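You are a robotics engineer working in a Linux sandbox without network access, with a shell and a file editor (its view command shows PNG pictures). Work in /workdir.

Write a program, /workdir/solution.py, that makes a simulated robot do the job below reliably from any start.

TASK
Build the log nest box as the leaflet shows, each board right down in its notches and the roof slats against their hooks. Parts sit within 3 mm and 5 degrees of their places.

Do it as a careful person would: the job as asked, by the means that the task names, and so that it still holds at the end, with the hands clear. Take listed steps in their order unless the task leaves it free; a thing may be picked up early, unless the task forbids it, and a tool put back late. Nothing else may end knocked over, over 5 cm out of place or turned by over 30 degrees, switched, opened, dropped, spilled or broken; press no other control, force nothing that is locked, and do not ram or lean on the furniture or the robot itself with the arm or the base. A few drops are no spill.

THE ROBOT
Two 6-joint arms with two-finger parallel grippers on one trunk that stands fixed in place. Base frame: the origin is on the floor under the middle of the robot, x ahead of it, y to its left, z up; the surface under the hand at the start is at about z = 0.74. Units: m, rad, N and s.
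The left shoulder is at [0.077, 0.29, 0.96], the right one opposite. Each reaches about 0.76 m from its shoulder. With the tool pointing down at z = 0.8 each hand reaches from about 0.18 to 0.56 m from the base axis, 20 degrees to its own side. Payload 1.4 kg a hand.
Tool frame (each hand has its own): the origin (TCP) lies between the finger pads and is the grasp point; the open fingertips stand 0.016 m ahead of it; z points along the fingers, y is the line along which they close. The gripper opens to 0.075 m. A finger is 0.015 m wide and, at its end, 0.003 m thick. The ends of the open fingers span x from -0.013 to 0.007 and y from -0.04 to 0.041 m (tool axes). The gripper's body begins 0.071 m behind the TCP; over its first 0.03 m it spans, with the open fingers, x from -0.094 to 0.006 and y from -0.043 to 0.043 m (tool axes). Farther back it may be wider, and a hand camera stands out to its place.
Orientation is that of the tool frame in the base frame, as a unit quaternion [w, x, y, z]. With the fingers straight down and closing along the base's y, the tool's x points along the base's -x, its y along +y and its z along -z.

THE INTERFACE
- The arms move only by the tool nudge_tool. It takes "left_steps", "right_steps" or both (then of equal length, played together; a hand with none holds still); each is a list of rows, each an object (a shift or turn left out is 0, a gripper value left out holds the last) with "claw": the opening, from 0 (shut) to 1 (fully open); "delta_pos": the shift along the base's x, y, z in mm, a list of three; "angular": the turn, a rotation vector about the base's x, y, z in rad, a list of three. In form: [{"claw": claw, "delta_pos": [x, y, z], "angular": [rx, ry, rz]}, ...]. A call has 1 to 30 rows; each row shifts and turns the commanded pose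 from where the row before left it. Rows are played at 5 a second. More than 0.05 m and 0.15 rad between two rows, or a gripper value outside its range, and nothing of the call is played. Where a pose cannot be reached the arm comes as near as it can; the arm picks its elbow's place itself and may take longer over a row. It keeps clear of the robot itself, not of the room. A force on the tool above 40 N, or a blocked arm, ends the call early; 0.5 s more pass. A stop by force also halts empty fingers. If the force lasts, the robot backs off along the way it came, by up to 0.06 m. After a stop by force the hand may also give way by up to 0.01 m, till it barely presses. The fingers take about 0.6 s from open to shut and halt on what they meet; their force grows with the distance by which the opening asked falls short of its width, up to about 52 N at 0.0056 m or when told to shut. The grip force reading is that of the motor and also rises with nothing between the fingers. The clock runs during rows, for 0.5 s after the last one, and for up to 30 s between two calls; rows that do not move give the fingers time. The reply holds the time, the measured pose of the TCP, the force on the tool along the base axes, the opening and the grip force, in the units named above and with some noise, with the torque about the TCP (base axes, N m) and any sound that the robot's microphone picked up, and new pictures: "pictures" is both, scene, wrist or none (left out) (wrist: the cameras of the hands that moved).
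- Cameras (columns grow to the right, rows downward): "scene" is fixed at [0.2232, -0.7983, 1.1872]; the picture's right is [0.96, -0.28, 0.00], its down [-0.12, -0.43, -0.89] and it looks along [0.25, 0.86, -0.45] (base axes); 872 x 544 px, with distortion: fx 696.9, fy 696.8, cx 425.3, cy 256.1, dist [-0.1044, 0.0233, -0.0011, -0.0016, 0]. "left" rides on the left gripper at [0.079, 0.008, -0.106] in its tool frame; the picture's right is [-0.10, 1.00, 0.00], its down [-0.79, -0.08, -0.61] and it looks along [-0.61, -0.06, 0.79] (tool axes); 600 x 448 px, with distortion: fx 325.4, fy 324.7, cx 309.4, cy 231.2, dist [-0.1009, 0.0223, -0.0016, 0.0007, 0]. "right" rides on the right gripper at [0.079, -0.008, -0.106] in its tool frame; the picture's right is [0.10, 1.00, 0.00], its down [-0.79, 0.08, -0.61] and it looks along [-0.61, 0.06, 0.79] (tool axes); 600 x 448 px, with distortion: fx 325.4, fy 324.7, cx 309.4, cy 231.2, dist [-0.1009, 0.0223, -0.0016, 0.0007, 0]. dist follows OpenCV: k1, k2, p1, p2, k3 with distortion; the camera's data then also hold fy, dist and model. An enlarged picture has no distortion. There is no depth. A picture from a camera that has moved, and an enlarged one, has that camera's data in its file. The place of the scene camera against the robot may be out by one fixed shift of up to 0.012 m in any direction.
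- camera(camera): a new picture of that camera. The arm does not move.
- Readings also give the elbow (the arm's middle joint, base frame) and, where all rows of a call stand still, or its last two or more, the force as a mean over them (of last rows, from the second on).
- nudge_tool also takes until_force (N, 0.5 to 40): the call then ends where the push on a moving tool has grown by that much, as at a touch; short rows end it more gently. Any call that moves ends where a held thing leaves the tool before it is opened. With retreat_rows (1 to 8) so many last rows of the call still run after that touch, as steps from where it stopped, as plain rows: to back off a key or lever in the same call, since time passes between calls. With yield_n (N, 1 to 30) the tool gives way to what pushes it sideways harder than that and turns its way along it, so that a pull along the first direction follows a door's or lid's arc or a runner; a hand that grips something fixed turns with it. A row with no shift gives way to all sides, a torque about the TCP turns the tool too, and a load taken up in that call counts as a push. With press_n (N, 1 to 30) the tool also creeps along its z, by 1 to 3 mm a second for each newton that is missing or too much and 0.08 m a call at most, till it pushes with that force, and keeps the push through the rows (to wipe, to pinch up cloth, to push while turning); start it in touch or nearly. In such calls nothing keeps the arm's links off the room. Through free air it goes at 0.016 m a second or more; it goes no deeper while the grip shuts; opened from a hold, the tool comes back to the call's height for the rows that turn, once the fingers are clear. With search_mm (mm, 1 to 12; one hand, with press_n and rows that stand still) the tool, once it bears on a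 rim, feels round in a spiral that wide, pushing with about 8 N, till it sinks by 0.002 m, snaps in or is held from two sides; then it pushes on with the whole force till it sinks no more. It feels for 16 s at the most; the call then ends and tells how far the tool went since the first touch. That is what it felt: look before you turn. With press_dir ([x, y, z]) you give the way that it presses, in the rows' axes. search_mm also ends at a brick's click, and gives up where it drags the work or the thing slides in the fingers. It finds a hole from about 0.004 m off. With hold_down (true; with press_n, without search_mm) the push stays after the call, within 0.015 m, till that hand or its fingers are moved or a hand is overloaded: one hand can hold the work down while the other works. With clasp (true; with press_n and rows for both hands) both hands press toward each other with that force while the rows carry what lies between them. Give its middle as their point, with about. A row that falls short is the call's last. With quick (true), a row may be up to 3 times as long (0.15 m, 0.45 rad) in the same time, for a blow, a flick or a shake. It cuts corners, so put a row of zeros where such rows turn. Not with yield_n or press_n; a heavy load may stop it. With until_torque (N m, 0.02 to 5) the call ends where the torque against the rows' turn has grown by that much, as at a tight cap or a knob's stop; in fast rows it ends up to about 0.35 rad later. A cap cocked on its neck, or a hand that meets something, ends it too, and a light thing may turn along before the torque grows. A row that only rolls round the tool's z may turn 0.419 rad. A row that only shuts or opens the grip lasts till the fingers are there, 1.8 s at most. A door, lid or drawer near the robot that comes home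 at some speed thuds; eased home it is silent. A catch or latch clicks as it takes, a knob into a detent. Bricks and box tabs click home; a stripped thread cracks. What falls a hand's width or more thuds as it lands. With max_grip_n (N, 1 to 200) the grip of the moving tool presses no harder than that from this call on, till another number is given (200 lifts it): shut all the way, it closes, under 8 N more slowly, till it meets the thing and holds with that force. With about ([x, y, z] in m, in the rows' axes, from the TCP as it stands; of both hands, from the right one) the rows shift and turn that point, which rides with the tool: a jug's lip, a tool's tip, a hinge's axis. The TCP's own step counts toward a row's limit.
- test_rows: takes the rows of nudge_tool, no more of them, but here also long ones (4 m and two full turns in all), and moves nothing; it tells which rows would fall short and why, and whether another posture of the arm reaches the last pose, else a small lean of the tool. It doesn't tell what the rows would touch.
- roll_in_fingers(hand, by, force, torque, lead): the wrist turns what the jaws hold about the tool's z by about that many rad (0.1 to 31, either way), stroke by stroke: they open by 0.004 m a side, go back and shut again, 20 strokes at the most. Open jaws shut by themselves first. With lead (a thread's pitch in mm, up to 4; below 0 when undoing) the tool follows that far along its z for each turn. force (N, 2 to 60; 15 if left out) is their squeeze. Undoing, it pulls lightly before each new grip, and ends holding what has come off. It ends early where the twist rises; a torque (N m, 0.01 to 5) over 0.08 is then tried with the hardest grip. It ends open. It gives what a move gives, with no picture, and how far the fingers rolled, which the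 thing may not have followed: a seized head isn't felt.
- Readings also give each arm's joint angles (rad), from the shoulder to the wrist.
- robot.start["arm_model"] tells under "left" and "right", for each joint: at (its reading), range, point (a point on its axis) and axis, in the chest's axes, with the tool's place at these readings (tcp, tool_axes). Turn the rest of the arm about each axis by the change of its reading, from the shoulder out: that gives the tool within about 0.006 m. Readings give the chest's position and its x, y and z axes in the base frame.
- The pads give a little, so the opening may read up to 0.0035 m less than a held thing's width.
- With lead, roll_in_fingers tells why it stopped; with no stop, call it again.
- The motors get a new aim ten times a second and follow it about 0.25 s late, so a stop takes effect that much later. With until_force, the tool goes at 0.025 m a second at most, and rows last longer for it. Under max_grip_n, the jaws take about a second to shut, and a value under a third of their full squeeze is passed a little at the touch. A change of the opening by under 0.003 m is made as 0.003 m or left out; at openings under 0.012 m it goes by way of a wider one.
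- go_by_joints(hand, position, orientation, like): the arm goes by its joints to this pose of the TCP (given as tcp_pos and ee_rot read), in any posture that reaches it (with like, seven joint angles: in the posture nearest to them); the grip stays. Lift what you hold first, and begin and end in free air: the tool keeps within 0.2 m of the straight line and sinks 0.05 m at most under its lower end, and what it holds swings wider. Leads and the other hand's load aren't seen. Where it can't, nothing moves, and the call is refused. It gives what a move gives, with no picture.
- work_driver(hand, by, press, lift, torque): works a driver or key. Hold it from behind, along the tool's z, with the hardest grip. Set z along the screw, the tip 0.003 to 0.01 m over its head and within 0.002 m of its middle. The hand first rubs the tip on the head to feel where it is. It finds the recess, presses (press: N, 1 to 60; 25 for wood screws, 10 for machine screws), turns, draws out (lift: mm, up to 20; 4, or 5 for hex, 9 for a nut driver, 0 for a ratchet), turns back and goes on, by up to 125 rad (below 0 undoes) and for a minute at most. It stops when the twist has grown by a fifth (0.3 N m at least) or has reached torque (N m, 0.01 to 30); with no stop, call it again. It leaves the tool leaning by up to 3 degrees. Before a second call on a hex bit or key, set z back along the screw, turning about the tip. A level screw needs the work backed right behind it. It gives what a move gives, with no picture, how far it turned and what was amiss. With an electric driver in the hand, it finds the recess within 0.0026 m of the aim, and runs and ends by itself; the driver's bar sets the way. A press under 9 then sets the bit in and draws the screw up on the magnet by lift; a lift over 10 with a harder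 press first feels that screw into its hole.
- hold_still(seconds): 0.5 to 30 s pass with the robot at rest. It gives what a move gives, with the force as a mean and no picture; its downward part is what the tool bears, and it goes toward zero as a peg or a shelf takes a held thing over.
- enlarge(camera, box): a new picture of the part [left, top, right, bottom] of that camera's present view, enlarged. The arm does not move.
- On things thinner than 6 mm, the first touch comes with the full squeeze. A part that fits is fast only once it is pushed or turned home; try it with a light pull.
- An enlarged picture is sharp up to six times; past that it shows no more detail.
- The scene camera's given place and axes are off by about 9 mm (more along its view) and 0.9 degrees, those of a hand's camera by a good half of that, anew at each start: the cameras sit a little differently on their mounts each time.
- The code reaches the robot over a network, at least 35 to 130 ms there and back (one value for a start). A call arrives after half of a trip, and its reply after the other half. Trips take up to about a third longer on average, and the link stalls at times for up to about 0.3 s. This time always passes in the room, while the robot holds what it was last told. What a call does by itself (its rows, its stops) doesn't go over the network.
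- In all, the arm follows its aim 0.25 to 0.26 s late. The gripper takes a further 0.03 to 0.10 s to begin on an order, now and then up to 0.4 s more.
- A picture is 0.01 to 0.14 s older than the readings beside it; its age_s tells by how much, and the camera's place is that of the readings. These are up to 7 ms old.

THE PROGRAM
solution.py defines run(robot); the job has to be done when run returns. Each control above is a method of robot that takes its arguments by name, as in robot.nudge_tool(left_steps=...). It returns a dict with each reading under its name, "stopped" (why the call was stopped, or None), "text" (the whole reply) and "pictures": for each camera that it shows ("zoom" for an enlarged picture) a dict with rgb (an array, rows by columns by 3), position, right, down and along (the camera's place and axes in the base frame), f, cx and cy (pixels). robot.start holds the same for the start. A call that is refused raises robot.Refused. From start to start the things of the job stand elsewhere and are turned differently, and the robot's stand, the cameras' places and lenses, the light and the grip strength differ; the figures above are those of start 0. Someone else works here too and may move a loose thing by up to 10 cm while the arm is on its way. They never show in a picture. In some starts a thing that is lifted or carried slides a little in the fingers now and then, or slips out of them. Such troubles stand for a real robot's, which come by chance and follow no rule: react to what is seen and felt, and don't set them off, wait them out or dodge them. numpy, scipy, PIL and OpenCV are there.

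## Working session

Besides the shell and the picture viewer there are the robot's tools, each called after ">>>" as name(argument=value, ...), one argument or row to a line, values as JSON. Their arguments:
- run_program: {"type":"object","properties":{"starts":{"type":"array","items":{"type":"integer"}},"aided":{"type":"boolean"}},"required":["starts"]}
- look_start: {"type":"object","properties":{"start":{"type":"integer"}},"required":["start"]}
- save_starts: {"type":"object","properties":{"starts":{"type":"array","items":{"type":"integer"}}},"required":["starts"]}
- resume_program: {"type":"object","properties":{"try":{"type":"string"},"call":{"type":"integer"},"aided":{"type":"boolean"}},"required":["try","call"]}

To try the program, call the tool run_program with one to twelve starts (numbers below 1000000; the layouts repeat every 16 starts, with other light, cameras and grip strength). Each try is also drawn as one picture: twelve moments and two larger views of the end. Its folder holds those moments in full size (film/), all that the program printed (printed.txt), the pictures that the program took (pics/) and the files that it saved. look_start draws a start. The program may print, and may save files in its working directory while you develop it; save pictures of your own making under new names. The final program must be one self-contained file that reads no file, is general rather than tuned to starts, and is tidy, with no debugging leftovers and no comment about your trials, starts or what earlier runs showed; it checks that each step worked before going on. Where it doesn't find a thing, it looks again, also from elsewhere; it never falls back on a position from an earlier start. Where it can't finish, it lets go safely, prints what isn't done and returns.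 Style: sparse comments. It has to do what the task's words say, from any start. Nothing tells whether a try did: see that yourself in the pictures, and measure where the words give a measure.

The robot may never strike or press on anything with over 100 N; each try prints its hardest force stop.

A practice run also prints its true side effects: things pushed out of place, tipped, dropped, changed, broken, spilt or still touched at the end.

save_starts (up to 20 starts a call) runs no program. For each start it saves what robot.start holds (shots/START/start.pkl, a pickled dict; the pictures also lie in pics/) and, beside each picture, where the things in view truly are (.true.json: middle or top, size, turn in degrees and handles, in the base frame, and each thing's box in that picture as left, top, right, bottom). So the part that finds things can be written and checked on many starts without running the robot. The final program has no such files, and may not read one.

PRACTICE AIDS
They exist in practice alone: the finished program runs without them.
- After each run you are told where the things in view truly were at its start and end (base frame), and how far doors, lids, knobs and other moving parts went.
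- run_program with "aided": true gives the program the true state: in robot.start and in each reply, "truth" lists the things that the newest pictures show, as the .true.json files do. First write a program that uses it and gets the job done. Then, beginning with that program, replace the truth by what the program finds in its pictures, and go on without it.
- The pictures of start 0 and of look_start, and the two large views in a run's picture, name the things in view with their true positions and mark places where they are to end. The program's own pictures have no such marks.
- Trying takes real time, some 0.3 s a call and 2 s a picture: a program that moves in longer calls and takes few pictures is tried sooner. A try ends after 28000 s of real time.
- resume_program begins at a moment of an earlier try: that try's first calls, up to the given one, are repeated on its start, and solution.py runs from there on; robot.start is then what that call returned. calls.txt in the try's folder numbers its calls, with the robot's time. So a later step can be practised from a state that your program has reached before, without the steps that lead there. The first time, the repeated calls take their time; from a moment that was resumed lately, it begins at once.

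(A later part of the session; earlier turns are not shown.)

```bash
cd /workdir && cat src/f_bench.py
```

```text
# ---------------------------------------------------------------- finding and following the parts

ON_MAT, ANYHOW = scatter((30, 30, 0.3), (0.25, 0.25, 15)), scatter((30, 30, 8), (6, 6, 15))

CELL, CORNER, SPAN = 0.005, np.array([0.1, -0.45]), (120, 180)
CELLS = np.c_[CORNER + CELL * (np.indices(SPAN).reshape(2, -1).T + 0.5), np.full(np.prod(SPAN), MAT)]


def sliding(part):
    held = isinstance(part.parent, Arm)
    return scatter((28, 0.3, 0.3), 0.3, part.local) + (scatter((3, 0, 3), (0, 3, 0)) if held else scatter((1, 1, 0), (0, 0, 1)))


class Bench:
    """The parts that have been seen, kept up to date from the hands' cameras."""

    def __init__(self, robot):
        self.belief = Belief()
        self.arms = [Arm(robot, side, self.belief) for side in ("left", "right")]
        self.votes, self.site, self.last_lost = np.zeros(len(CELLS)), np.eye(4), None

    @property
    def parts(self):
        return [t for t in self.belief.sizes if isinstance(t, Body) and t.shape in KIT]

    def other(self, arm):
        return self.arms[arm is self.arms[0]]

    def surroundings(self, view):
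        return self.parts + [self.other(view.camera.parent).hand]

    def attach(self, part, parent, local, covariance):
        """From now on the part rides on this parent, or on nothing."""
        self.belief.drop(part)
        part.parent, part.local = parent, local
        self.belief.add(part, covariance)
        self.belief.refresh()

    def family(self, body):
        return [body] + [p for p in self.parts if p.parent is body]

    def fit(self, view, bodies, others):
        """Fits camera and bodies to the picture without yet believing it; returns their covariance."""
        means, covariance, _ = self.belief.prior([view.camera] + bodies)
        return solve(view, bodies, others, means, covariance)

    def align(self, view, bodies, others, move_camera):
        """A coarse search, for when the bodies may show many pixels from where they are expected."""
        edges = Edges(view, bodies, others)
        if not len(edges.owner):
            return
        lead = bodies[np.bincount(edges.owner, edges.weight).argmax()]
        covariance = self.belief.between(lead, view.camera)
        reach = np.sqrt(np.trace(covariance[:3, :3]) + 0.003 * np.trace(covariance[3:, 3:]))
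        if reach * view.f / norm(lead.T[:3, 3] - view.eye) > 4:
            motion = likeliest_motion(edges, lead.T, covariance)
            riding = [p for p in self.parts if p.parent is view.camera.parent]
            for thing in [view.camera] + riding if move_camera else bodies:
                thing.T = (inv(motion) if move_camera else motion) @ thing.T

    def see_fingers(self, view):
        """Finds where the camera really sits on its hand."""
        hand, arm = view.hand, view.camera.parent
        fingers, view.hand = self.belief.add(Body(hand, arm.T, arm), scatter(0.3, 0.1)), None
        self.align(view, [fingers], [], True)
        covariance = self.fit(view, [fingers], [])
        if Edges(view, [fingers]).agreement()[0] > 0.5:
            self.belief.absorb([view.camera, fingers], covariance)
        self.belief.drop(fingers)
        self.belief.refresh()
        view.hand = hand

    def follow(self, view):
        """Fits the known parts to a picture. Returns those it confirms and those it contradicts."""
        parts, others, doubted = self.parts, self.surroundings(view), []
        due = Edges(view, parts, others).tally()[0] if parts else []
        seen = [p for p, d in zip(parts, due) if d > 4]
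        while seen:
            self.belief.refresh()
            fixed = [p for p in seen if not isinstance(p.parent, Arm)]
            for group in [fixed] + [[p] for p in seen if p not in fixed or p.parent and self.belief.spread(p) > 0.003]:
                if group:
                    self.align(view, group, others, group is fixed)
            covariance = self.fit(view, seen, others)
            leads = [p.parent if p.buried else p for p in seen]
            due, shown = np.array(Edges(view, seen, others).tally()) @ [[a is b for a in leads] for b in leads]
            if DEBUG: VERBOSE and DEBUG('  follow', *['%s %.0f/%.0f' % (p.shape.name[-5:], s, d) for p, d, s in zip(seen, due, shown)])
            poor = [s < 0.35 * d or s < 0.6 * d and purity(view, self.family(p), others) < 0.35 for p, d, s in zip(leads, due, shown)]
            if not any(poor):
                self.belief.absorb([view.camera] + seen, covariance)
                for part, gain in zip(seen, shown - 0.5 * due):
                    part.trust = min(part.trust + gain, 100)
                break
            doubted += [p for p, bad, d in zip(leads, poor, due) if bad and d > 15]
            seen = [p for p, bad in zip(seen, poor) if not bad]
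        self.belief.refresh()
        return seen, [p for p in dict.fromkeys(doubted) if not any(q.parent is p and q.fitted for q in seen)]

    def relocate(self, view, part, spreads, share, way=0.0):
        """Seeks a part all over some spreads. Takes the best place some way off where over this share of its edges shows."""
        family, others, before, start = self.family(part), self.surroundings(view), self.belief.P, part.T
        things, trials = [view.camera] + family, []
        for spread in spreads:
            self.belief.P = before.copy()
            self.belief.blur(part, spread)
            self.align(view, family, others, False)
            covariance = self.fit(view, family, others)
            due, shown = np.sum(Edges(view, family, others).tally(), 1)
            if DEBUG: (not way or norm((part.T - start)[:3, 3]) > way and shown > share * due - 3) and DEBUG('  slid' if way else '  refind', part.shape.name, part.T, shown, due, share, (part.T - start)[:3, 3] / MM)
            if shown > share * due + 3 and norm((part.T - start)[:3, 3]) >= way and purity(view, family, others) > 0.5:
                trials.append((shown - share * due, self.belief.P, [t.T for t in things], covariance))
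            self.belief.refresh()
        self.belief.P = before
        if trials:
            _, self.belief.P, poses, covariance = max(trials, key=lambda t: t[0])
            for thing, T in zip(things, poses):
                thing.T = T
            self.belief.absorb(things, covariance)
        return bool(trials)

    def refind(self, view, part):
        """Seeks a part that does not show where it was thought to be."""
        if isinstance(part.parent, Arm):
            spreads = [scatter((k, 0.5, k), (1, 1.5 * k, 1)) for k in (5, 12)]
        elif part.shape is FLOOR:
            spreads = [scatter((k, k, 0.1), (0.1, 0.1, 6)) for k in (8, 35)]
        else:
            spreads = [scatter(7, 6)]
        return self.relocate(view, part, spreads + [sliding(part)], 0.6)

    def recheck(self, view, part):
        """A part that has slid along its length still shows its long edges, so its ends are tried elsewhere, too."""
        due, shown = np.sum(Edges(view, [part], self.surroundings(view)).tally(), 1)
        if part.shape is not FLOOR:
            self.relocate(view, part, [sliding(part)], max(shown / (due + 1e-9) + 0.03, 0.6), 0.005)

    def rate(self, view, body, others):
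        """How far the picture speaks for a fitted body; nothing if it speaks against it."""
        edges = Edges(view, [body], others)
        (whole, ends), pure = edges.agreement(), purity(view, [body], others)
        if DEBUG: VERBOSE and DEBUG('  rate', body.shape.name, body.T, whole, ends, pure, edges.weight.sum())
        return (whole * pure - 0.4) * edges.weight.sum() * (whole > 0.6 and ends > 0.42 and pure > 0.7), whole * pure

    def try_out(self, view, shape, T, rest):
        """Fits a guessed part, on the mat if that will do, else at any height. Keeps it if the picture bears it out."""
        flat, trials = level(*T[:2, 3], MAT, heading(T @ inv(rest))) @ rest, []
        rivals = [p for p in self.parts if overlap(Body(shape, T), p)]
        others = [p for p in self.parts if p not in rivals]
        if any(p.shape is shape or p.parent for p in rivals):
            return False
        for covariance, handicap in ((ON_MAT, 1.0), (ANYHOW, 0.85)):
            body = self.belief.add(Body(shape, flat), covariance)
            body.T = T
            self.fit(view, [body], others)
            fitted = self.fit(view, [body], others)
            rating, share = self.rate(view, body, others)
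            rivals = [p for p in self.parts if p is not body and overlap(body, p)]
            if rating > sum(p.trust for p in rivals) and not any(p.parent for p in rivals):
                trials.append((rating * handicap, covariance, body.T, view.camera.T, fitted, rivals))
            self.belief.drop(body)
            self.belief.refresh()
            if not 0.25 < share < 0.8:
                break
        if trials:
            rating, covariance, T, camera, fitted, rivals = max(trials, key=lambda t: t[0])
            body = self.belief.add(Body(shape, flat), covariance)
            body.T, body.trust, view.camera.T = T, rating, camera
            self.belief.absorb([view.camera, body], fitted)
            if DEBUG: DEBUG('found', shape.name, body.T, rating, len(rivals))
            for rival in rivals:
                self.forget(rival)
        return bool(trials)

    def forget(self, part):
        if DEBUG: DEBUG('lost', part.shape.name, part.T)
        self.last_lost = part.T[:3, 3]
        for body in self.family(part):
            self.belief.drop(body)

    def unexplained(self, view, segment):
        """The tones beside a straight edge, unless known parts or the hand account for it."""
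        across = np.diff(segment, axis=0)[0, ::-1] * [1, -1]
        pixels = np.linspace(*segment, 7)[1:-1, None] + np.outer((-3, 3), across / norm(across))
        hit = cast(view.eye, view.rays(pixels.reshape(-1, 2)), self.parts + view.riders)[1].reshape(5, 2) >= 0
        return np.median(view.lookup(pixels), 0)[hit.mean(0) < 0.5] if hit.any(1).mean() < 0.7 else np.zeros((0, 3))

    def guesses(self, view, shapes):
        """Likely poses of parts on the straight edges that no known part explains, best first."""
        found, slides = [], np.arange(-0.066, 0.067, 0.003)
        for segment in view.segments:
            spot = view.ground(view.rays(segment.mean(0)), MAT + 0.02)
            if not (0.1 < spot[0] < 0.75 and abs(spot[1]) < 0.65) or norm(spot - view.eye) > 0.6:
                continue
            tones = self.unexplained(view, segment)
            for shape, rest in [(s, rest) for s in shapes if s.like(tones).any() for rest in s.rests]:
                for T, along in resting_guesses(view, segment, shape, rest, MAT):
                    moves = np.outer(slides, along)[:, None]
                    cover = view.patches[shape][view.halved(apply(T, shape.skin[::3]) + moves)].mean(1)
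                    if cover.max() > 0.55:
                        edges = Edges(view, [Body(shape, T)], spacing=9.0)
                        scores = edges.scores(edges.points() + moves) * cover * (edges.weight.sum() > 10)
                        T = pose(moves[scores.argmax(), 0]) @ T
                        if view.frames(shape, T):
                            found.append((scores.max(), shape, T, rest, segment))
        return sorted(found, key=lambda g: -g[0])

    def discover(self, view, shapes):
        """Adds the parts of these shapes that the picture shows and that are not known yet."""
        camera, failed = view.camera.T, []
        for score, shape, T, rest, segment in self.guesses(view, shapes):
            if score < 0.12 or len(failed) > 12:
                break
            again = any(r is rest and norm(T[:3, 3] - p) < 0.012 for r, p in failed)
            if again or not len(self.unexplained(view, segment)):
                continue
            if not self.try_out(view, shape, T, rest):
                failed.append((rest, T[:3, 3]))
            elif norm(rotvec(view.camera.T @ inv(camera))) > DEG:
                return self.discover(view, shapes)

    def missing(self):
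        return [s for s in KIT if sum(p.shape is s and p.trust > 15 for p in self.parts) < s.count]

    def prune(self):
        """Forgets what was barely seen, and the least trusted of a kind that there are too many of."""
        for shape in KIT:
            ranked = sorted((p for p in self.parts if p.shape is shape), key=lambda p: (not p.parent, -p.trust))
            for rank, part in enumerate(ranked):
                if not part.parent and (rank >= shape.count or part.trust < 15):
                    self.forget(part)

    def chart(self, view):
        """Notes where the picture shows bare mat."""
        pixels, depth = view.project(CELLS)
        shown = np.flatnonzero(view.inside(pixels) & (depth > 0) & (np.linalg.norm(CELLS - view.eye, axis=1) < 0.45))
        shown = shown[cast(view.eye, CELLS[shown] - view.eye, self.surroundings(view) + view.riders)[1] < 0]
        if len(shown):
            patch = view.lookup(pixels[shown][:, None] + 3.0 * (np.indices((3, 3)).reshape(2, -1).T - 1)) @ SHADE
            bare = np.all(np.abs(patch.mean(1)) < [0.9, 0.035, 0.035], 1) & (np.ptp(patch[..., 0], axis=1) < 0.14)
            weight = np.minimum((0.3 / depth[shown]) ** 2, 3)
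            self.votes[shown] = self.votes[shown] * 0.85 ** weight + np.where(bare, weight, -weight)

    def bare(self, part, poses):
        """The share of a part's outline that would be over bare mat at each of these poses."""
        away = part.shape.distance(apply(inv(part.T), CELLS + 0.005 * Z)).reshape(SPAN) + (part.T[2, 2] < math.cos(DEG))
        free = (self.votes.reshape(SPAN) > 0) | (away < 0.002)
        free |= (cv2.morphologyEx(free.astype(np.uint8), cv2.MORPH_CLOSE, np.ones((3, 3))) > 0) & (away < 0.012)
        points = np.kron([[1], [1.06]], part.shape.skin) @ poses[:, :2, :3].transpose(0, 2, 1) + poses[:, None, :2, 3]
        return free[tuple(((points - CORNER) / CELL).astype(int).clip(0, np.subtract(SPAN, 1)).T)].mean(0)

    def inland(self, poses):
        """How far poses are inside the mat's outline."""
        mat = cv2.morphologyEx((self.votes > 0).reshape(SPAN).astype(np.uint8), cv2.MORPH_OPEN, np.ones((2, 2)))
        sides = ConvexHull(CELLS[mat.ravel() >= mat.max(), :2]).equations
        return -(poses[:, :2, 3] @ sides[:, :2].T + sides[:, 2]).max(1)

    def peril(self, poses):
        """A cost for holding a part where it would fall off the table or onto the house."""
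        gaps = [np.linalg.norm(poses[:, :2, 3] - p.T[:2, 3], axis=1) for p in self.parts if p.shape is FLOOR]
        return 80 * np.maximum(0.07 - self.inland(poses), 0) + sum(25 * np.maximum(0.19 - gap, 0) for gap in gaps)

    def watch(self, arm, part):
        """Takes an enlarged picture of one part from afar. Returns whether it shows where the part is."""
        arm.flex(0.1, 0.03)
        view = arm.view(part.T[:3, 3] - 0.01 * Z)
        seen, doubted = self.follow(view)
        if part in seen and isinstance(part.parent, Arm):
            self.recheck(view, part)
        return part in seen or part in doubted and self.refind(view, part)

    def look(self, arm, search=False, fingers=False, focus=None):
        """Takes a picture and brings all up to date. Returns the parts that it confirms."""
        view = arm.view()
        if fingers:
            self.see_fingers(view)
        seen, doubted = self.follow(view)
        for part in doubted:
            if part in self.parts and self.refind(view, part):
                seen += self.family(part)
            elif part.parent or len(self.family(part)) > 1:
                part.doubts += 1
            else:
                self.forget(part)
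                search = True
        for part in seen:
            part.doubts = 0
            if part is focus:
                self.recheck(view, part)
        if search:
            self.discover(view, KIT if fingers else self.missing())
        self.chart(view)
        return seen
```

```bash
cd /workdir && cat src/g_plan.py
```

```text
# ---------------------------------------------------------------- the house, and ways to take hold of its parts

Slot = collections.namedtuple("Slot", "shape local stage spare", defaults=[0.0])
Grasp = collections.namedtuple("Grasp", "tool width opening cost")
Hold = collections.namedtuple("Hold", "arm grasp twin")

LEANS = {0: 0.1, -10: 0.0, -20: 0.1, -30: 0.4, -38: 0.9, -46: 2.0, 10: 0.5, 20: 1.0, 30: 1.6, 38: 2.6}
HOVER, HANDOVER, HOPELESS = 0.045, 6.0, 40.0


def make_slots():
    """Where the parts belong on the floor, in the leaflet's order."""
    slots = []
    for k in range(5):
        board = shift(y=52 * MM, z=(34.8 + 20 * k) * MM)
        slots += [Slot(BOARD, turn(Z * (90 * (k + 1) + side) * DEG) @ board, k) for side in (0, 180)]
    slots += [Slot(GABLE, shift(y=side * MM, z=115 * MM), 5) for side in (52, -52)]
    for stage, up, spare in ((6, 19, 3.5), (7, 57, 7)):
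        slat = shift(72 * MM, 0, 132 * MM) @ turn(Y * 35 * DEG) @ shift(-up * MM) @ turn(Z * 90 * DEG)
        slots += [Slot(SLAT, turn(Z * side * DEG) @ slat, stage, spare * MM) for side in (0, 180)]
    return slots + [Slot(RIDGE, shift(z=159.8 * MM) @ turn(Z * 90 * DEG), 8)]


def make_grasps(width, places, margins, rolls=(0,), yaws=(0,), leans=LEANS, cost=0.0, rank=0.2):
    """Grasps with the fingertips at (x, y, z) mm, in a part's axes rolled about its length, at various leans of the hand."""
    hands = {lean: shift(z=0.06 * MM * abs(lean)) @ DOWN @ turn(Y * lean * DEG) @ shift(-1.5 * MM, 0, -16 * MM) for lean in leans}
    return [Grasp(turn(X * roll * DEG) @ pose(np.array(place) * MM) @ turn(Z * yaw * DEG) @ hands[lean],
                  width * MM, min(width + margin, 75) * MM, cost + LEANS[lean] + rank * k + (margins[0] - margin) * 0.08)
            for (k, place), margin, roll, yaw, lean in itertools.product(enumerate(places), margins, rolls, yaws, leans)]


def make_ends(width, x, z, margins):
    """Grasps at a part's end, which leave room for the other hand."""
    return [grasp for side, leans in ((-x, (-20, -30, -38, -46)), (x, (0, 10, 20, 30)))
            for grasp in make_grasps(width, [(side, 0, z)], margins, leans=leans, cost=0.5)]


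def make_pickups():
    """Grasps that are good only for lifting a part that has fallen over and passing it to the other hand."""
    pick, both = functools.partial(make_grasps, cost=0.5, rank=0), (0, 180)
    ears = [(x, y, -3) for y in (17, -21) for x in (65.25, -65.25)]
    return {
        BOARD: (pick(39.5, [(x, 0, -4) for x in (36, -36, 65, -65)], (18, 10), [-90])
                + pick(13.5, ears[:2], (9,), [-90], [90], (0, 10, 20, 30), cost=1.5)
                + pick(13.5, ears[2:], (9,), [-90], [90], (-20, -30, -38), cost=1.5)),
        GABLE: pick(62.8, [(9, -31.4, -4), (-9, -31.4, -4)], (12,), [-90], both),
        SLAT: pick(38, [(x, 0, -8) for x in (40, -40, 62, -62)], (18, 9), [180]),
        RIDGE: (pick(12.5, [(x, -31, 10) for x in (40, -40, 62, -62)], (16,), [-90], both)
                + pick(12, [(36, 0, -16), (-36, 0, -16)], (20,), [180])),
    }


SLOTS = make_slots()
GRASPS = {
    FLOOR: make_grasps(12, [(x, y, 17.5) for x in (-15, 10) for y in (52, -52)], (20,)),
    BOARD: make_grasps(12, [(-15, 0, -3), (0, 0, -3), (-30, 0, -3), (15, 0, -3)], (22,)),
    GABLE: make_grasps(12, [(-27, 0, 20), (24, 0, 20), (-38, 0, 16)], (22,)),
    SLAT: make_grasps(38, [(-15, 0, -1.5), (0, 0, -1.5), (-32, 0, -1.5), (15, 0, -1.5)], (18, 9)),
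    RIDGE: make_grasps(42, [(-15, 0, 25.5), (0, 0, 25.5), (-32, 0, 25.5), (20, 0, 25.5)], (18, 9)),
}
ENDS = {BOARD: make_ends(12, 56, -5, (22,)), GABLE: make_ends(12, 52, 12, (22,)),
        SLAT: make_ends(38, 56, -2, (18, 9)), RIDGE: make_ends(42, 56, 23, (18,))}
PICKUPS = {shape: GRASPS[shape] + ENDS[shape] + more for shape, more in make_pickups().items()}


def tool_poses(shape, T, grasps):
    """The tool's pose for every twin pose of a part and every grasp."""
    return T[..., None, None, :, :] @ shape.twins[:, None] @ np.array([g.tool for g in grasps])


def raised(T, height):
    """Tool poses backed off as nearly upward as the fingers can slide along what lies between them."""
    away = Z - T[..., :3, 1] * T[..., 2:3, 1]
    T = T.copy()
    T[..., :3, 3] += height * away / (np.linalg.norm(away, axis=-1, keepdims=True) + 1e-9)
    return T


def backed(T, way):
    return T @ shift(z=-way)


def lowest(shape, poses):
    return (poses[..., 2, :3] @ shape.corners.T).min(-1) + poses[..., 2, 3]


def overreach(shape, poses):
    """How far a shape goes into the space behind the mat, where the leaflet leans."""
    return np.maximum(-lowest(shape, turn(Y * 63 * DEG) @ shift(-0.57, 0, -MAT) @ poses), 0)


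def room_for(arm, hand, tools, obstacles):
    """How far the hand and the forearm stay from the obstacles at each of these poses."""
    room, forearm = clearance(hand, tools, obstacles), arm.chain.forearm(tools)
    for body in obstacles:
        points = apply(inv(body.T), forearm.reshape(-1, 3))
        room = np.minimum(room, body.shape.distance(points).reshape(forearm.shape[:2]).min(0) - 0.04)
    # The robot guards its trunk by its readings, not by where the hand truly is.
    return np.minimum(room, clearance(hand, arm.chain.forward(arm.joints_for(tools)[0]), [Body(TRUNK, np.eye(4))]))


def strain(arm, tools, least=0.003):
    """What it costs the arm to come down to each of these tool poses, for all that its reach says."""
    slack = np.minimum(arm.slack(tools), arm.slack(raised(tools, HOVER)) + 0.002)
    cost = 40 * np.maximum(0.025 - slack, 0) + arm.reluctance(tools)
    return np.where((slack > least) & (tools[..., 2, 2] < -0.5), cost, np.inf)


def crowding(arm, gap, tools, obstacles, ground=MAT, least=0.003):
    """The same for the room around the hand."""
    hand, way = make_hand(round(gap / MM)), np.concatenate([raised(tools, h) for h in (0, 0.02, HOVER)])
    room = room_for(arm, hand, way, obstacles).reshape(3, -1).min(0)
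    cost = 120 * np.maximum(0.012 - room, 0) + 30 * overreach(hand, tools)
    return np.where((room > least) & (lowest(hand, tools) > ground - 0.002), cost, np.inf)


def reach_costs(arm, shape, T, table=GRASPS, least=0.003):
    return np.array([g.cost for g in table[shape]]) + strain(arm, tool_poses(shape, T, table[shape]), least)


def grasp_costs(arm, shape, T, obstacles, table=GRASPS):
    """What each twin pose and grasp of a part at T costs this arm."""
    costs, tools = reach_costs(arm, shape, T, table), tool_poses(shape, T, table[shape])
    openings = np.array([g.opening for g in table[shape]])
    for gap in set(openings):
        which = np.isfinite(costs) & (openings == gap)
        if which.any():
            costs[which] += crowding(arm, gap, tools[which], obstacles, min(lowest(shape, T), MAT))
    return costs


def transfer_costs(picks, places):
    """The cost of bringing each part to each slot, from each arm's costs by grasp at both ends."""
    direct = [(a[:, None, :b.shape[-1]] + b[..., None, :, :]).min(-1) for a, b in zip(picks, places)]
    passed = np.min(picks, (0, -1))[:, None] + np.min(places, (0, -1))[..., None, :] + HANDOVER
    return np.minimum(np.min(direct + [passed], 0), HOPELESS)


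def site_costs(arms, sites, parts):
    """How awkward the building would be with the floor at each of these sites."""
    total = np.zeros(len(sites))
    for shape in (BOARD, GABLE, SLAT, RIDGE):
        some = [p for p in parts if p.shape is shape]
        if not some:
            continue
        slots = sites[:, None] @ np.array([s.local for s in SLOTS if s.shape is shape])
        picks = [np.array([grasp_costs(arm, shape, p.T, [], PICKUPS).min(0) for p in some]) for arm in arms]
        chunks = np.array_split(slots, 1 + len(slots) // 40)
        places = [np.concatenate([reach_costs(arm, shape, c, least=0.008).min(-2) for c in chunks]) for arm in arms]
        total += [c[linear_sum_assignment(c)].sum() for c in transfer_costs(picks, places)]
        total += HOPELESS * np.isinf(np.min(places, (0, 3))).sum(1)
        for part in some:
            points = apply(part.T, np.outer((-0.05, 0, 0.05), X))[None] - sites[:, None, :3, 3]
            room = np.linalg.norm(np.maximum(np.abs(points @ sites[:, :3, :2]) - FLOOR.high[:2], 0), axis=2).min(1)
            total += 8 * (np.maximum((0.045 if shape is BOARD else 0.075) - room, 0) / 0.025) ** 2
    return total


def closeness(shape, local, gap):
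    """What each twin pose and grasp costs a second hand for its nearness to one that holds the part at `local`."""
    meets = tool_poses(shape, local, GRASPS[shape] + ENDS[shape])
    hand = make_hand(round(GRASPS[shape][0].opening / MM))
    first = [Body(make_hand(round(gap / MM) + 12), backed(np.eye(4), way)) for way in (0, HOVER)]
    apart = np.min([clearance(hand, backed(meets.reshape(-1, 4, 4), way), first) for way in (0, HOVER)], 0)
    return np.where(apart > 0.016, 150 * (0.03 - apart), np.inf).reshape(meets.shape[:2])


@functools.lru_cache(None)
def passes(shape):
    return np.array([closeness(shape, inv(g.tool), g.width).min(0) + g.cost + HANDOVER for g in ENDS[shape]])


def hold_costs(shape, places):
    """Adds to each arm's costs of placing by each grasp those of holding the part at an end and passing it on."""
    costs = np.c_[places, np.full((2, len(ENDS[shape])), np.inf)]
    for _ in range(3):
        costs = np.c_[places, (passes(shape) + costs[::-1, None]).min(2)]
    return costs


def find_meeting(giver, taker, shape, local, costs, obstacles, peril):
    """Where one hand can pass a part that it holds at `local` to the other: the cost, its pose there, and the new hold."""
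    grasps = GRASPS[shape] + ENDS[shape]
    meets, hand = tool_poses(shape, local, grasps), make_hand(round(grasps[0].opening / MM))
    spots = RANDOM.uniform([0.3, -0.22, 0.88], [0.5, 0.22, 1.08], (16000, 3))
    poses = pose(spots, Rotation.from_quat(RANDOM.standard_normal((len(spots), 4))).as_matrix())
    poses = poses[giver.slack(poses) > 0.025]
    options, risks = [], peril(poses @ local) + 5 * (poses[:, 2, 3] - 0.9)
    for twin, g in zip(*np.unravel_index(np.argsort(costs, None)[:24], costs.shape)):
        ends = [(giver, poses), (taker, poses @ meets[twin, g])]
        slack = np.min([arm.slack(backed(T, way)) for arm, T in ends for way in (0, HOVER)], 0)
        total = costs[twin, g] + risks + 25 * np.maximum(0.07 - slack, 0)
        total += sum(T[:, 2, 2] + 1 + arm.reluctance(T) for arm, T in ends)
        options += [(total[k], twin, g, k) for k in np.flatnonzero((slack > 0.025) & np.isfinite(total))]
    for cost, twin, g, k in sorted(options)[:150]:
        mine, yours = (np.array([T, backed(T, 2 * HOVER)]) for T in (poses[k], poses[k] @ meets[twin, g]))
        room = [room_for(giver, hand, mine, obstacles + taker.bodies(yours[0])[1:]), clearance(shape, mine @ local, obstacles),
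                room_for(taker, hand, yours, obstacles + giver.bodies(mine[0])[1:])]
        if np.min(room) > 0.025 and lowest(hand, np.r_[mine, yours]).min() > MAT + 0.08:
            return cost, poses[k], Hold(taker, grasps[g], shape.twins[twin])
    return np.inf, None, None


def viewpoints(arm, spot, distances, tilts, count):
    """Random tool poses from which the camera looks at a spot past the fingers."""
    R = Rotation.from_euler("ZYZ", RANDOM.uniform(*zip((-math.pi, math.pi), tilts, (-math.pi, math.pi)), (count, 3))).as_matrix()
    eyes = spot + RANDOM.uniform(*distances, (count, 1)) * R[:, :, 2]
    return pose(eyes, R) @ DOWN @ turn(X * -18 * DEG) @ inv(arm.camera.local)


def best_viewpoint(arm, tools, costs, obstacles):
    hand, costs = make_hand(75), costs + arm.reluctance(tools) + 0.15 * np.linalg.norm(arm.joints_for(tools)[0] - arm.q, axis=1)
    free = (arm.slack(tools) > 0.012) & (lowest(hand, tools) > MAT + 0.1) & (overreach(hand, tools) == 0)
    usable = np.flatnonzero(free & np.isfinite(costs))
    usable = usable[np.argsort(costs[usable])[:80]]
    usable = usable[room_for(arm, hand, tools[usable], obstacles) > 0.025] if len(usable) else usable
    return (costs[usable[0]], tools[usable[0]]) if len(usable) else (np.inf, None)


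def find_vantage(arm, spot, distance, obstacles):
    """The cost of looking steeply down on a spot, and the tool's pose for it."""
    tools = viewpoints(arm, spot, (distance, 1.5 * distance), (0, 0.8), 3000)
    back = (tools @ arm.camera.local)[:, :3, 3] - spot
    ranges = np.linalg.norm(back, axis=1)
    return best_viewpoint(arm, tools, 2 * np.arccos(back[:, 2] / ranges) ** 2 + 2 * ranges / distance, obstacles)


def find_outlook(arm, points, obstacles):
    """A tool pose, well off to the arm's own side, from which the camera sees all these points at a low angle."""
    spot = points.mean(0)
    tools = np.concatenate([[arm.T], viewpoints(arm, spot, (0.3, 0.54), (0.85, 1.3), 20000)])
    cameras = tools @ arm.camera.local
    rays, back = (points - cameras[:, None, :3, 3]) @ cameras[:, :3, :3], cameras[:, :3, 3] - spot
    framed = np.all(np.abs(rays[..., :2] + [0, 0.35] * rays[..., 2:]) < [0.85, 0.32] * rays[..., 2:], (1, 2))
    aside = arm.sign * (tools[:, 1, 3] - spot[1])
    costs = 25 * (back[:, 2] / np.linalg.norm(back, axis=1) - 0.4) ** 2 + 15 * np.maximum(0.34 - aside, 0)
    costs += 25 * np.maximum(0.06 - arm.slack(tools), 0)
    costs[0] -= 2
    return best_viewpoint(arm, tools, np.where(framed & (aside > 0.12), costs, np.inf), obstacles)[1]


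def find_route(arm, goal, hand, obstacles, inland, tries=0):
    """Stations on a short way to the goal that keeps the hand and what it holds clear of everything."""
    def room(poses):
        space, low = room_for(arm, hand, poses, obstacles), lowest(hand, poses)
        if arm.held:
            carried = poses @ arm.held.local
            space = np.minimum(space, clearance(arm.held.shape, carried, obstacles))
            low = np.minimum(low, lowest(arm.held.shape, carried))
        return space, low

    def clear(i, j):
        poses = arm.poses_for(np.linspace(joints[i], joints[j], 2 + int(lengths[i, j] * 2.5)))
        gone = np.linalg.norm((poses[:, None] - ends)[..., :2, :] @ [0.06, 0, 0, 1], axis=2)
        space, low = room(poses)
        return (np.all(space > np.minimum(0.022 - 0.003 * tries, (end_space - 0.002 + 0.3 * gone).min(1)))
                and np.all(low > np.minimum(MAT + 0.07 - 0.008 * tries, (end_low - 0.004 + 0.5 * gone).min(1))))

    ends = np.array([arm.T, goal])
    end_space, end_low = room(ends)
    nodes = [away(T, way) for T in ends for way in (0.03, 0.06, 0.1) for away in (raised, backed)]
    for share, straight, lift, pull, tilt in RANDOM.uniform([-0.6, 0, 0, -0.03, -0.1], [1.6, 1, 0.2, 0.1, 0.6], (240 + 100 * tries, 5)):
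        shares = np.clip([1 - share, share], 0, 1)
        T = arm.poses_for(shares @ arm.joints_for(ends)[0])
        T[:3, 3] += straight * (shares @ ends[:, :3, 3] - T[:3, 3])
        out = (T[:3, 3] - arm.chain.point[0]) * [1, 1, 0]
        jitter = tries * RANDOM.standard_normal(6) * [0.015, 0.015, 0.015, 0.08, 0.08, 0.15]
        nodes.append(nudged(T, np.r_[lift * Z - pull * out / norm(out), tilt * np.cross(out, Z) / norm(out)] + jitter))
    nodes = np.array(nodes)
    if arm.held:
        nodes = nodes[inland(nodes @ arm.held.local) > min(0.06, *inland(ends @ arm.held.local)) - 0.01 - 0.03 * tries]
    nodes = np.concatenate([ends, nodes[arm.slack(nodes, 0.002) > 0.004]])
    nodes = nodes[room(nodes)[0] >= min(0.02, end_space.min())][:76]
    joints = arm.joints_for(nodes)[0]
    lengths = 1 + np.linalg.norm((joints[:, None] - joints) * [10, 9, 8, 6, 6, 5], axis=2)
    checked = set()
    for _ in range(300):
        before = shortest_path(lengths, indices=1, return_predecessors=True)[1]
        if before[0] < 0:
            break
        path = [0]
        while path[-1] != 1:
            path.append(before[path[-1]])
        blocked = next((leg for leg in zip(path, path[1:]) if leg not in checked and (checked.add(leg) or not clear(*leg))), None)
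        if blocked is None:
            return nodes[path[1:]]
        lengths[blocked] = lengths[blocked[::-1]] = np.inf
    if tries < 4:
        return find_route(arm, goal, hand, obstacles, inland, tries + 1)
    raise Slipped(f"no clear way for the {arm.side} hand")
```

```bash
cd /workdir && sed -n 1,270p src/h_build.py
```

```text
# ---------------------------------------------------------------- the job

ENTRY, PATIENCE, SIDEWAYS = 0.032, 14, (0, 1, 3, 4, 5)
LOOKOUTS = [(0.30, 0.12, 0.97, -25, 0), (0.42, 0.16, 0.97, -40, -10), (0.44, 0.36, 0.97, 20, -10), (0.26, 0.36, 0.97, 0, 0)]
REST = (0.22, 0.5, 0.97, 45, 0)
SPOTS = [np.array([x, y, MAT]) for x in (0.27, 0.42, 0.57) for y in np.arange(-0.42, 0.43, 0.14)]
NEARBY = np.array(list(itertools.product(np.arange(-3, 4) * 0.7 * MM, repeat=2)))


def stance(arm, x, y, z, yaw, lean):
    return level(x, arm.sign * y, z, arm.sign * yaw * DEG) @ DOWN @ turn(Y * lean * DEG)


def misfit(part, slot):
    """How a part on the floor is off its slot, in the slot's axes, and the twin pose that it is nearest to."""
    errors = [difference(inv(slot.local) @ part.local @ twin, np.eye(4)) for twin in part.shape.twins]
    k = np.argmin([norm(e[3:]) for e in errors])
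    return errors[k], part.shape.twins[k]


def sits(part, slot):
    error = misfit(part, slot)[0]
    return part.fitted and part.shape is slot.shape and norm(error[:3]) < 0.006 and norm(error[3:]) < 5 * DEG


@contextlib.contextmanager
def attempt(arm, tool):
    """Makes the arm reluctant to go for this tool pose again if what follows fails."""
    try:
        yield
    except Slipped:
        arm.setbacks.append(tool)
        raise


class Builder:
    def __init__(self, robot):
        self.robot, self.bench = robot, Bench(robot)
        self.arms, self.belief, self.look = self.bench.arms, self.bench.belief, self.bench.look

    @property
    def floor(self):
        return max((p for p in self.bench.parts if p.shape is FLOOR), key=lambda p: p.trust, default=None)

    def sitting(self, slot):
        return next((p for p in self.bench.family(self.floor)[1:] if sits(p, slot)), None) if self.floor else None

    def open_slots(self):
        return [slot for slot in SLOTS if not self.sitting(slot)]

    def loose(self):
        placed = [self.sitting(slot) for slot in SLOTS]
        return [p for p in self.bench.parts if p.shape is not FLOOR and p not in placed and p.trust > 15]

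    def obstacles(self, *apart):
        return [p for p in self.bench.parts if not isinstance(p.parent, Arm) and p not in apart]

    def walls(self):
        return [self.floor] + [p for p in self.bench.family(self.floor) if p.fitted and p.shape is not SLAT]

    def coming(self, shape, stages=9):
        """What will have been added to the house, within so many stages, before a part of this shape has its turn."""
        slots = list(itertools.takewhile(lambda s: s.shape is not shape, self.open_slots())) if self.floor else []
        return [Body(s.shape, self.floor.T @ s.local) for s in slots if s.stage < slots[0].stage + stages and shape is not FLOOR]

    # ------------------------------------------------------------ going and looking

    def travel(self, arm, goal, gap=None):
        hand, other = make_hand(round(max(arm.gap, gap or 0) / MM)), self.bench.other(arm)
        obstacles = self.obstacles() + other.bodies(other.T) + [other.held] * bool(other.held)
        stopped = arm.move(*find_route(arm, goal, hand, obstacles, self.bench.inland), gap=gap)
        if arm.held:
            self.belief.blur(arm.held, scatter((2, 0.1, 2), (0.3, 3, 0.2)))
            self.check_hold(arm)
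        if stopped:
            raise Slipped(f"the {arm.side} arm was stopped: {stopped}")

    def park(self, arm):
        if norm(arm.T[:3, 3] - stance(arm, *REST)[:3, 3]) > 0.03:
            self.travel(arm, stance(arm, *REST))

    def make_way(self, arm, *places):
        """Parks the other arm unless it is well to its own side of these places."""
        other = self.bench.other(arm)
        if any(other.sign * (other.T[1, 3] - T[1, 3]) < 0.22 for T in places):
            self.park(other)

    def watch(self, arm, part):
        """Looks at a part that one hand works on with the other hand's camera, which shows what the first cannot: depth."""
        other, points = self.bench.other(arm), apply(part.T, part.shape.corners)
        tool = find_outlook(other, points, self.obstacles() + arm.bodies(arm.T))
        if tool is None:
            return False
        if norm(tool - other.T) > 0:
            if DEBUG: DEBUG('  outlook', tool)
            try:
                self.travel(other, tool, 0.075)
            except Slipped:
                other.setbacks.append(tool)
                return False
        before = part.T
        seen = self.bench.watch(other, part)
        if DEBUG: DEBUG('  watch', seen, difference(inv(before) @ part.T, np.eye(4)) / np.repeat([MM, DEG], 3))
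        return seen

    def survey(self):
        for arm in self.arms:
            self.look(arm, fingers=True)
        for arm in self.arms:
            self.park(self.bench.other(arm))
            for lookout in LOOKOUTS:
                with contextlib.suppress(Slipped):
                    self.travel(arm, stance(arm, *lookout))
                self.look(arm, search=True, fingers=True)
        self.bench.prune()
        self.bench.last_lost = np.array([0.6, 0, MAT])
        if DEBUG: DEBUG('survey', *[s.name for s in self.bench.missing()])

    def inspect(self, spot):
        """Looks at a spot from close by with the hand that is better placed for it."""
        for distance in (0.23, 0.33):
            views = [find_vantage(arm, spot, distance, self.obstacles()) + (arm,) for arm in self.arms]
            _, tool, arm = min(views, key=lambda v: v[0] + 3 * bool(v[2].held))
            if DEBUG: DEBUG('inspect', spot / MM, arm.side, tool)
            if tool is not None:
                self.park(self.bench.other(arm))
                self.travel(arm, tool, None if arm.held else 0.075)
                self.look(arm, search=True)
                return

    def search(self):
        """Looks over the table until no part is missing, beginning where one was lost."""
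        first, self.bench.last_lost = self.bench.last_lost, None
        spots = SPOTS if first is None else [np.r_[first[:2], MAT]] + sorted(SPOTS, key=lambda s: norm(s - first))
        for spot in spots:
            if not self.bench.missing():
                break
            self.inspect(spot)
        self.bench.prune()
        self.bench.last_lost = None

    # ------------------------------------------------------------ taking and letting go

    def check_hold(self, arm):
        if arm.gap < arm.width - 0.005:
            part, arm.held = arm.held, None
            self.bench.forget(part)
            raise Slipped(f"a {part.shape.name} slipped out of the {arm.side} hand")

    def grasp(self, hold, part, away):
        """Goes to a part, looks at it once more, and shuts the fingers on it."""
        arm, grasp, twin = hold
        planned = part.T @ twin @ grasp.tool
        with attempt(arm, planned):
            self.travel(arm, away(planned, HOVER), grasp.opening)
        seen = self.look(arm, focus=part)
        tool = part.T @ twin @ grasp.tool
        if DEBUG: DEBUG('take', arm.side, part.shape.name, part.T, 'tool', tool, 'moved', difference(tool, planned)[:3] / MM)
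        with attempt(arm, tool):
            if part not in seen:
                raise Slipped(f"the {part.shape.name} is not where it was")
        if norm(difference(tool, planned)[:3]) > 0.012:
            raise Slipped(f"the {part.shape.name} has moved")
        with attempt(arm, tool):
            arm.glide(away(tool, 0.03), away(tool, 0.011))
            for gain in (1.0, 0.8):
                if arm.miss(tool) > 0.0012:
                    arm.allow_for_lag(gain)
                    arm.glide(tool)
            error = difference(inv(arm.T) @ part.T @ twin, inv(grasp.tool))
            if arm.miss(tool) < 0.005:
                arm.grip(0)
            if DEBUG: DEBUG('  gap', arm.gap / MM, error[:3] / MM, error[3:] / DEG)
            if not -0.004 < arm.gap - grasp.width < 0.003:
                arm.grip(grasp.opening)
                arm.glide(away(tool, HOVER))
                raise Slipped(f"the fingers missed the {part.shape.name}")
        local = nudged(inv(grasp.tool), error * [1, 0, 1, 0.3, 1, 0])
        self.bench.attach(part, arm, local, scatter((1.5, 0.3, 1.5), (1, 1.5, 0.4)))
        arm.held, arm.width, part.doubts, part.fitted = part, arm.gap, 0, False

    def take(self, hold, part):
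        self.make_way(hold.arm, part.T)
        self.grasp(hold, part, raised)
        hold.arm.glide(raised(hold.arm.T, HOVER + 0.002))
        self.check_hold(hold.arm)

    def meeting(self, giver, part, local, gap, places):
        """Plans to pass a part on, given each arm's costs of placing it."""
        taker, shape = self.bench.other(giver), part.shape
        costs = closeness(shape, local, gap) + hold_costs(shape, places)[self.arms.index(taker)]
        if np.isinf(costs).all():
            return np.inf, None, None
        return find_meeting(giver, taker, shape, local, costs, self.obstacles(part), self.bench.peril)

    def hand_over(self, giver, tool, hold):
        part = giver.held
        self.make_way(giver, tool)
        with attempt(giver, tool):
            self.travel(giver, tool)
            self.look(giver)
            self.grasp(hold, part, backed)
        giver.held = None
        giver.grip(giver.width + 0.009)
        giver.glide(backed(giver.T, 1.5 * HOVER))
        self.belief.blur(part, scatter((2, 0.1, 2), (0.3, 3, 0.2)))
        self.park(giver)

    def release(self, arm, parent, margin, covariance):
        part, arm.held = arm.held, None
        self.bench.attach(part, parent, inv(parent.T) @ part.T if parent else part.T, covariance)
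        arm.grip(arm.width + margin)
        arm.glide(raised(arm.T, HOVER))
        return part

    def set_down(self, arm, T):
        """Stands what the hand holds on the mat."""
        self.make_way(arm, T)
        with attempt(arm, T @ inv(arm.held.local)):
            self.travel(arm, raised(T @ inv(arm.held.local), HOVER))
        self.look(arm)
        tool = T @ inv(arm.held.local)
        arm.glide(raised(tool, 0.015))
        arm.glide(raised(tool, -0.003), step=0.006)
        self.check_hold(arm)
        part = self.release(arm, None, 0.016, scatter((4, 4, 2), (1.5, 1.5, 2)))
        self.look(arm)
        if DEBUG: DEBUG('set down', part.T, T)

    def put_aside(self, arm):
        """Lays what the hand holds on a free part of the mat, if it can within reach of both hands."""
        part, other, obstacles = arm.held, self.bench.other(arm), self.obstacles() + self.coming(arm.held.shape)
        sites = sites_on_mat(np.arange(0.3, 0.53, 0.025), np.arange(-0.35, 0.36, 0.025), np.arange(0, 360, 20))
        poses = (sites[:, None, None] @ np.array(part.shape.rests)[:, None] @ part.shape.twins).reshape(-1, 4, 4)
        tools = poses @ inv(part.local)
        costs = strain(arm, tools, 0.008) + 4 * (tools[:, 2, 2] + 1) + 5 * np.abs(poses[:, 1, 3]) + 2 * self.bench.peril(poses)
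        poses, tools, costs = (a[np.isfinite(costs)] for a in (poses, tools, costs))
        costs += 6 * (1 - self.bench.bare(part, poses))
        some = np.flatnonzero(clearance(part.shape, poses, obstacles) > 0.015)
        if not len(some):
            raise Slipped(f"there is no room to lay the {part.shape.name} down")
        some = some[np.argsort(costs[some])]
        some = np.r_[some[:300], RANDOM.permutation(some[300:])[:300]]
        costs[some] += np.minimum(crowding(arm, arm.width + 0.02, tools[some], obstacles, MAT - 0.006), HOPELESS)
        some = some[np.argsort(costs[some])[:30]]
        costs[some] += [min(grasp_costs(other, part.shape, T, obstacles).min(), 4) for T in poses[some]]
        self.set_down(arm, poses[some[costs[some].argmin()]])

    def site_floor(self):
        """Moves the floor to where both arms can build on it, unless it lies well enough."""
        floor = self.floor
        sites = sites_on_mat(np.arange(0.27, 0.5, 0.01), np.arange(-0.12, 0.13, 0.01), np.arange(0, 180, 7.5))
        clutter = 1500 * (1 - np.concatenate([self.bench.bare(floor, some) for some in np.array_split(sites, 20)]))
        some = np.argsort(clutter + RANDOM.uniform(0, 3, len(sites)))[:400]
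        some = some[clearance(FLOOR, sites[some], self.obstacles(floor)) > 0.008]
        sites = np.concatenate([[floor.T], sites[some]])
        picks = [grasp_costs(arm, FLOOR, floor.T, self.obstacles(floor)) for arm in self.arms]
        places = [reach_costs(arm, FLOOR, sites) for arm in self.arms]
        ways = np.array([a[:, None] + b[:, None] for a, b in zip(picks, places)]).swapaxes(0, 1)
        askew = floor.T[2, 2] < math.cos(1.3 * DEG)
        costs = site_costs(self.arms, sites, self.loose()) + np.r_[20 * askew, 4 + clutter[some] + 0.5 * ways[1:].min((1, 2, 3, 4))]
        best = costs.argmin()
        if DEBUG: DEBUG('sites', len(sites), floor.T, costs[0], sites[best], costs[best])
        if best:
            a, pick, place, g = np.unravel_index(ways[best].argmin(), ways[best].shape)
            self.take(Hold(self.arms[a], GRASPS[FLOOR][g], FLOOR.twins[pick]), floor)
            self.set_down(self.arms[a], sites[best] @ FLOOR.twins[place])
        self.bench.site = sites[best] @ FLOOR.twins[place] if best else floor.T
```

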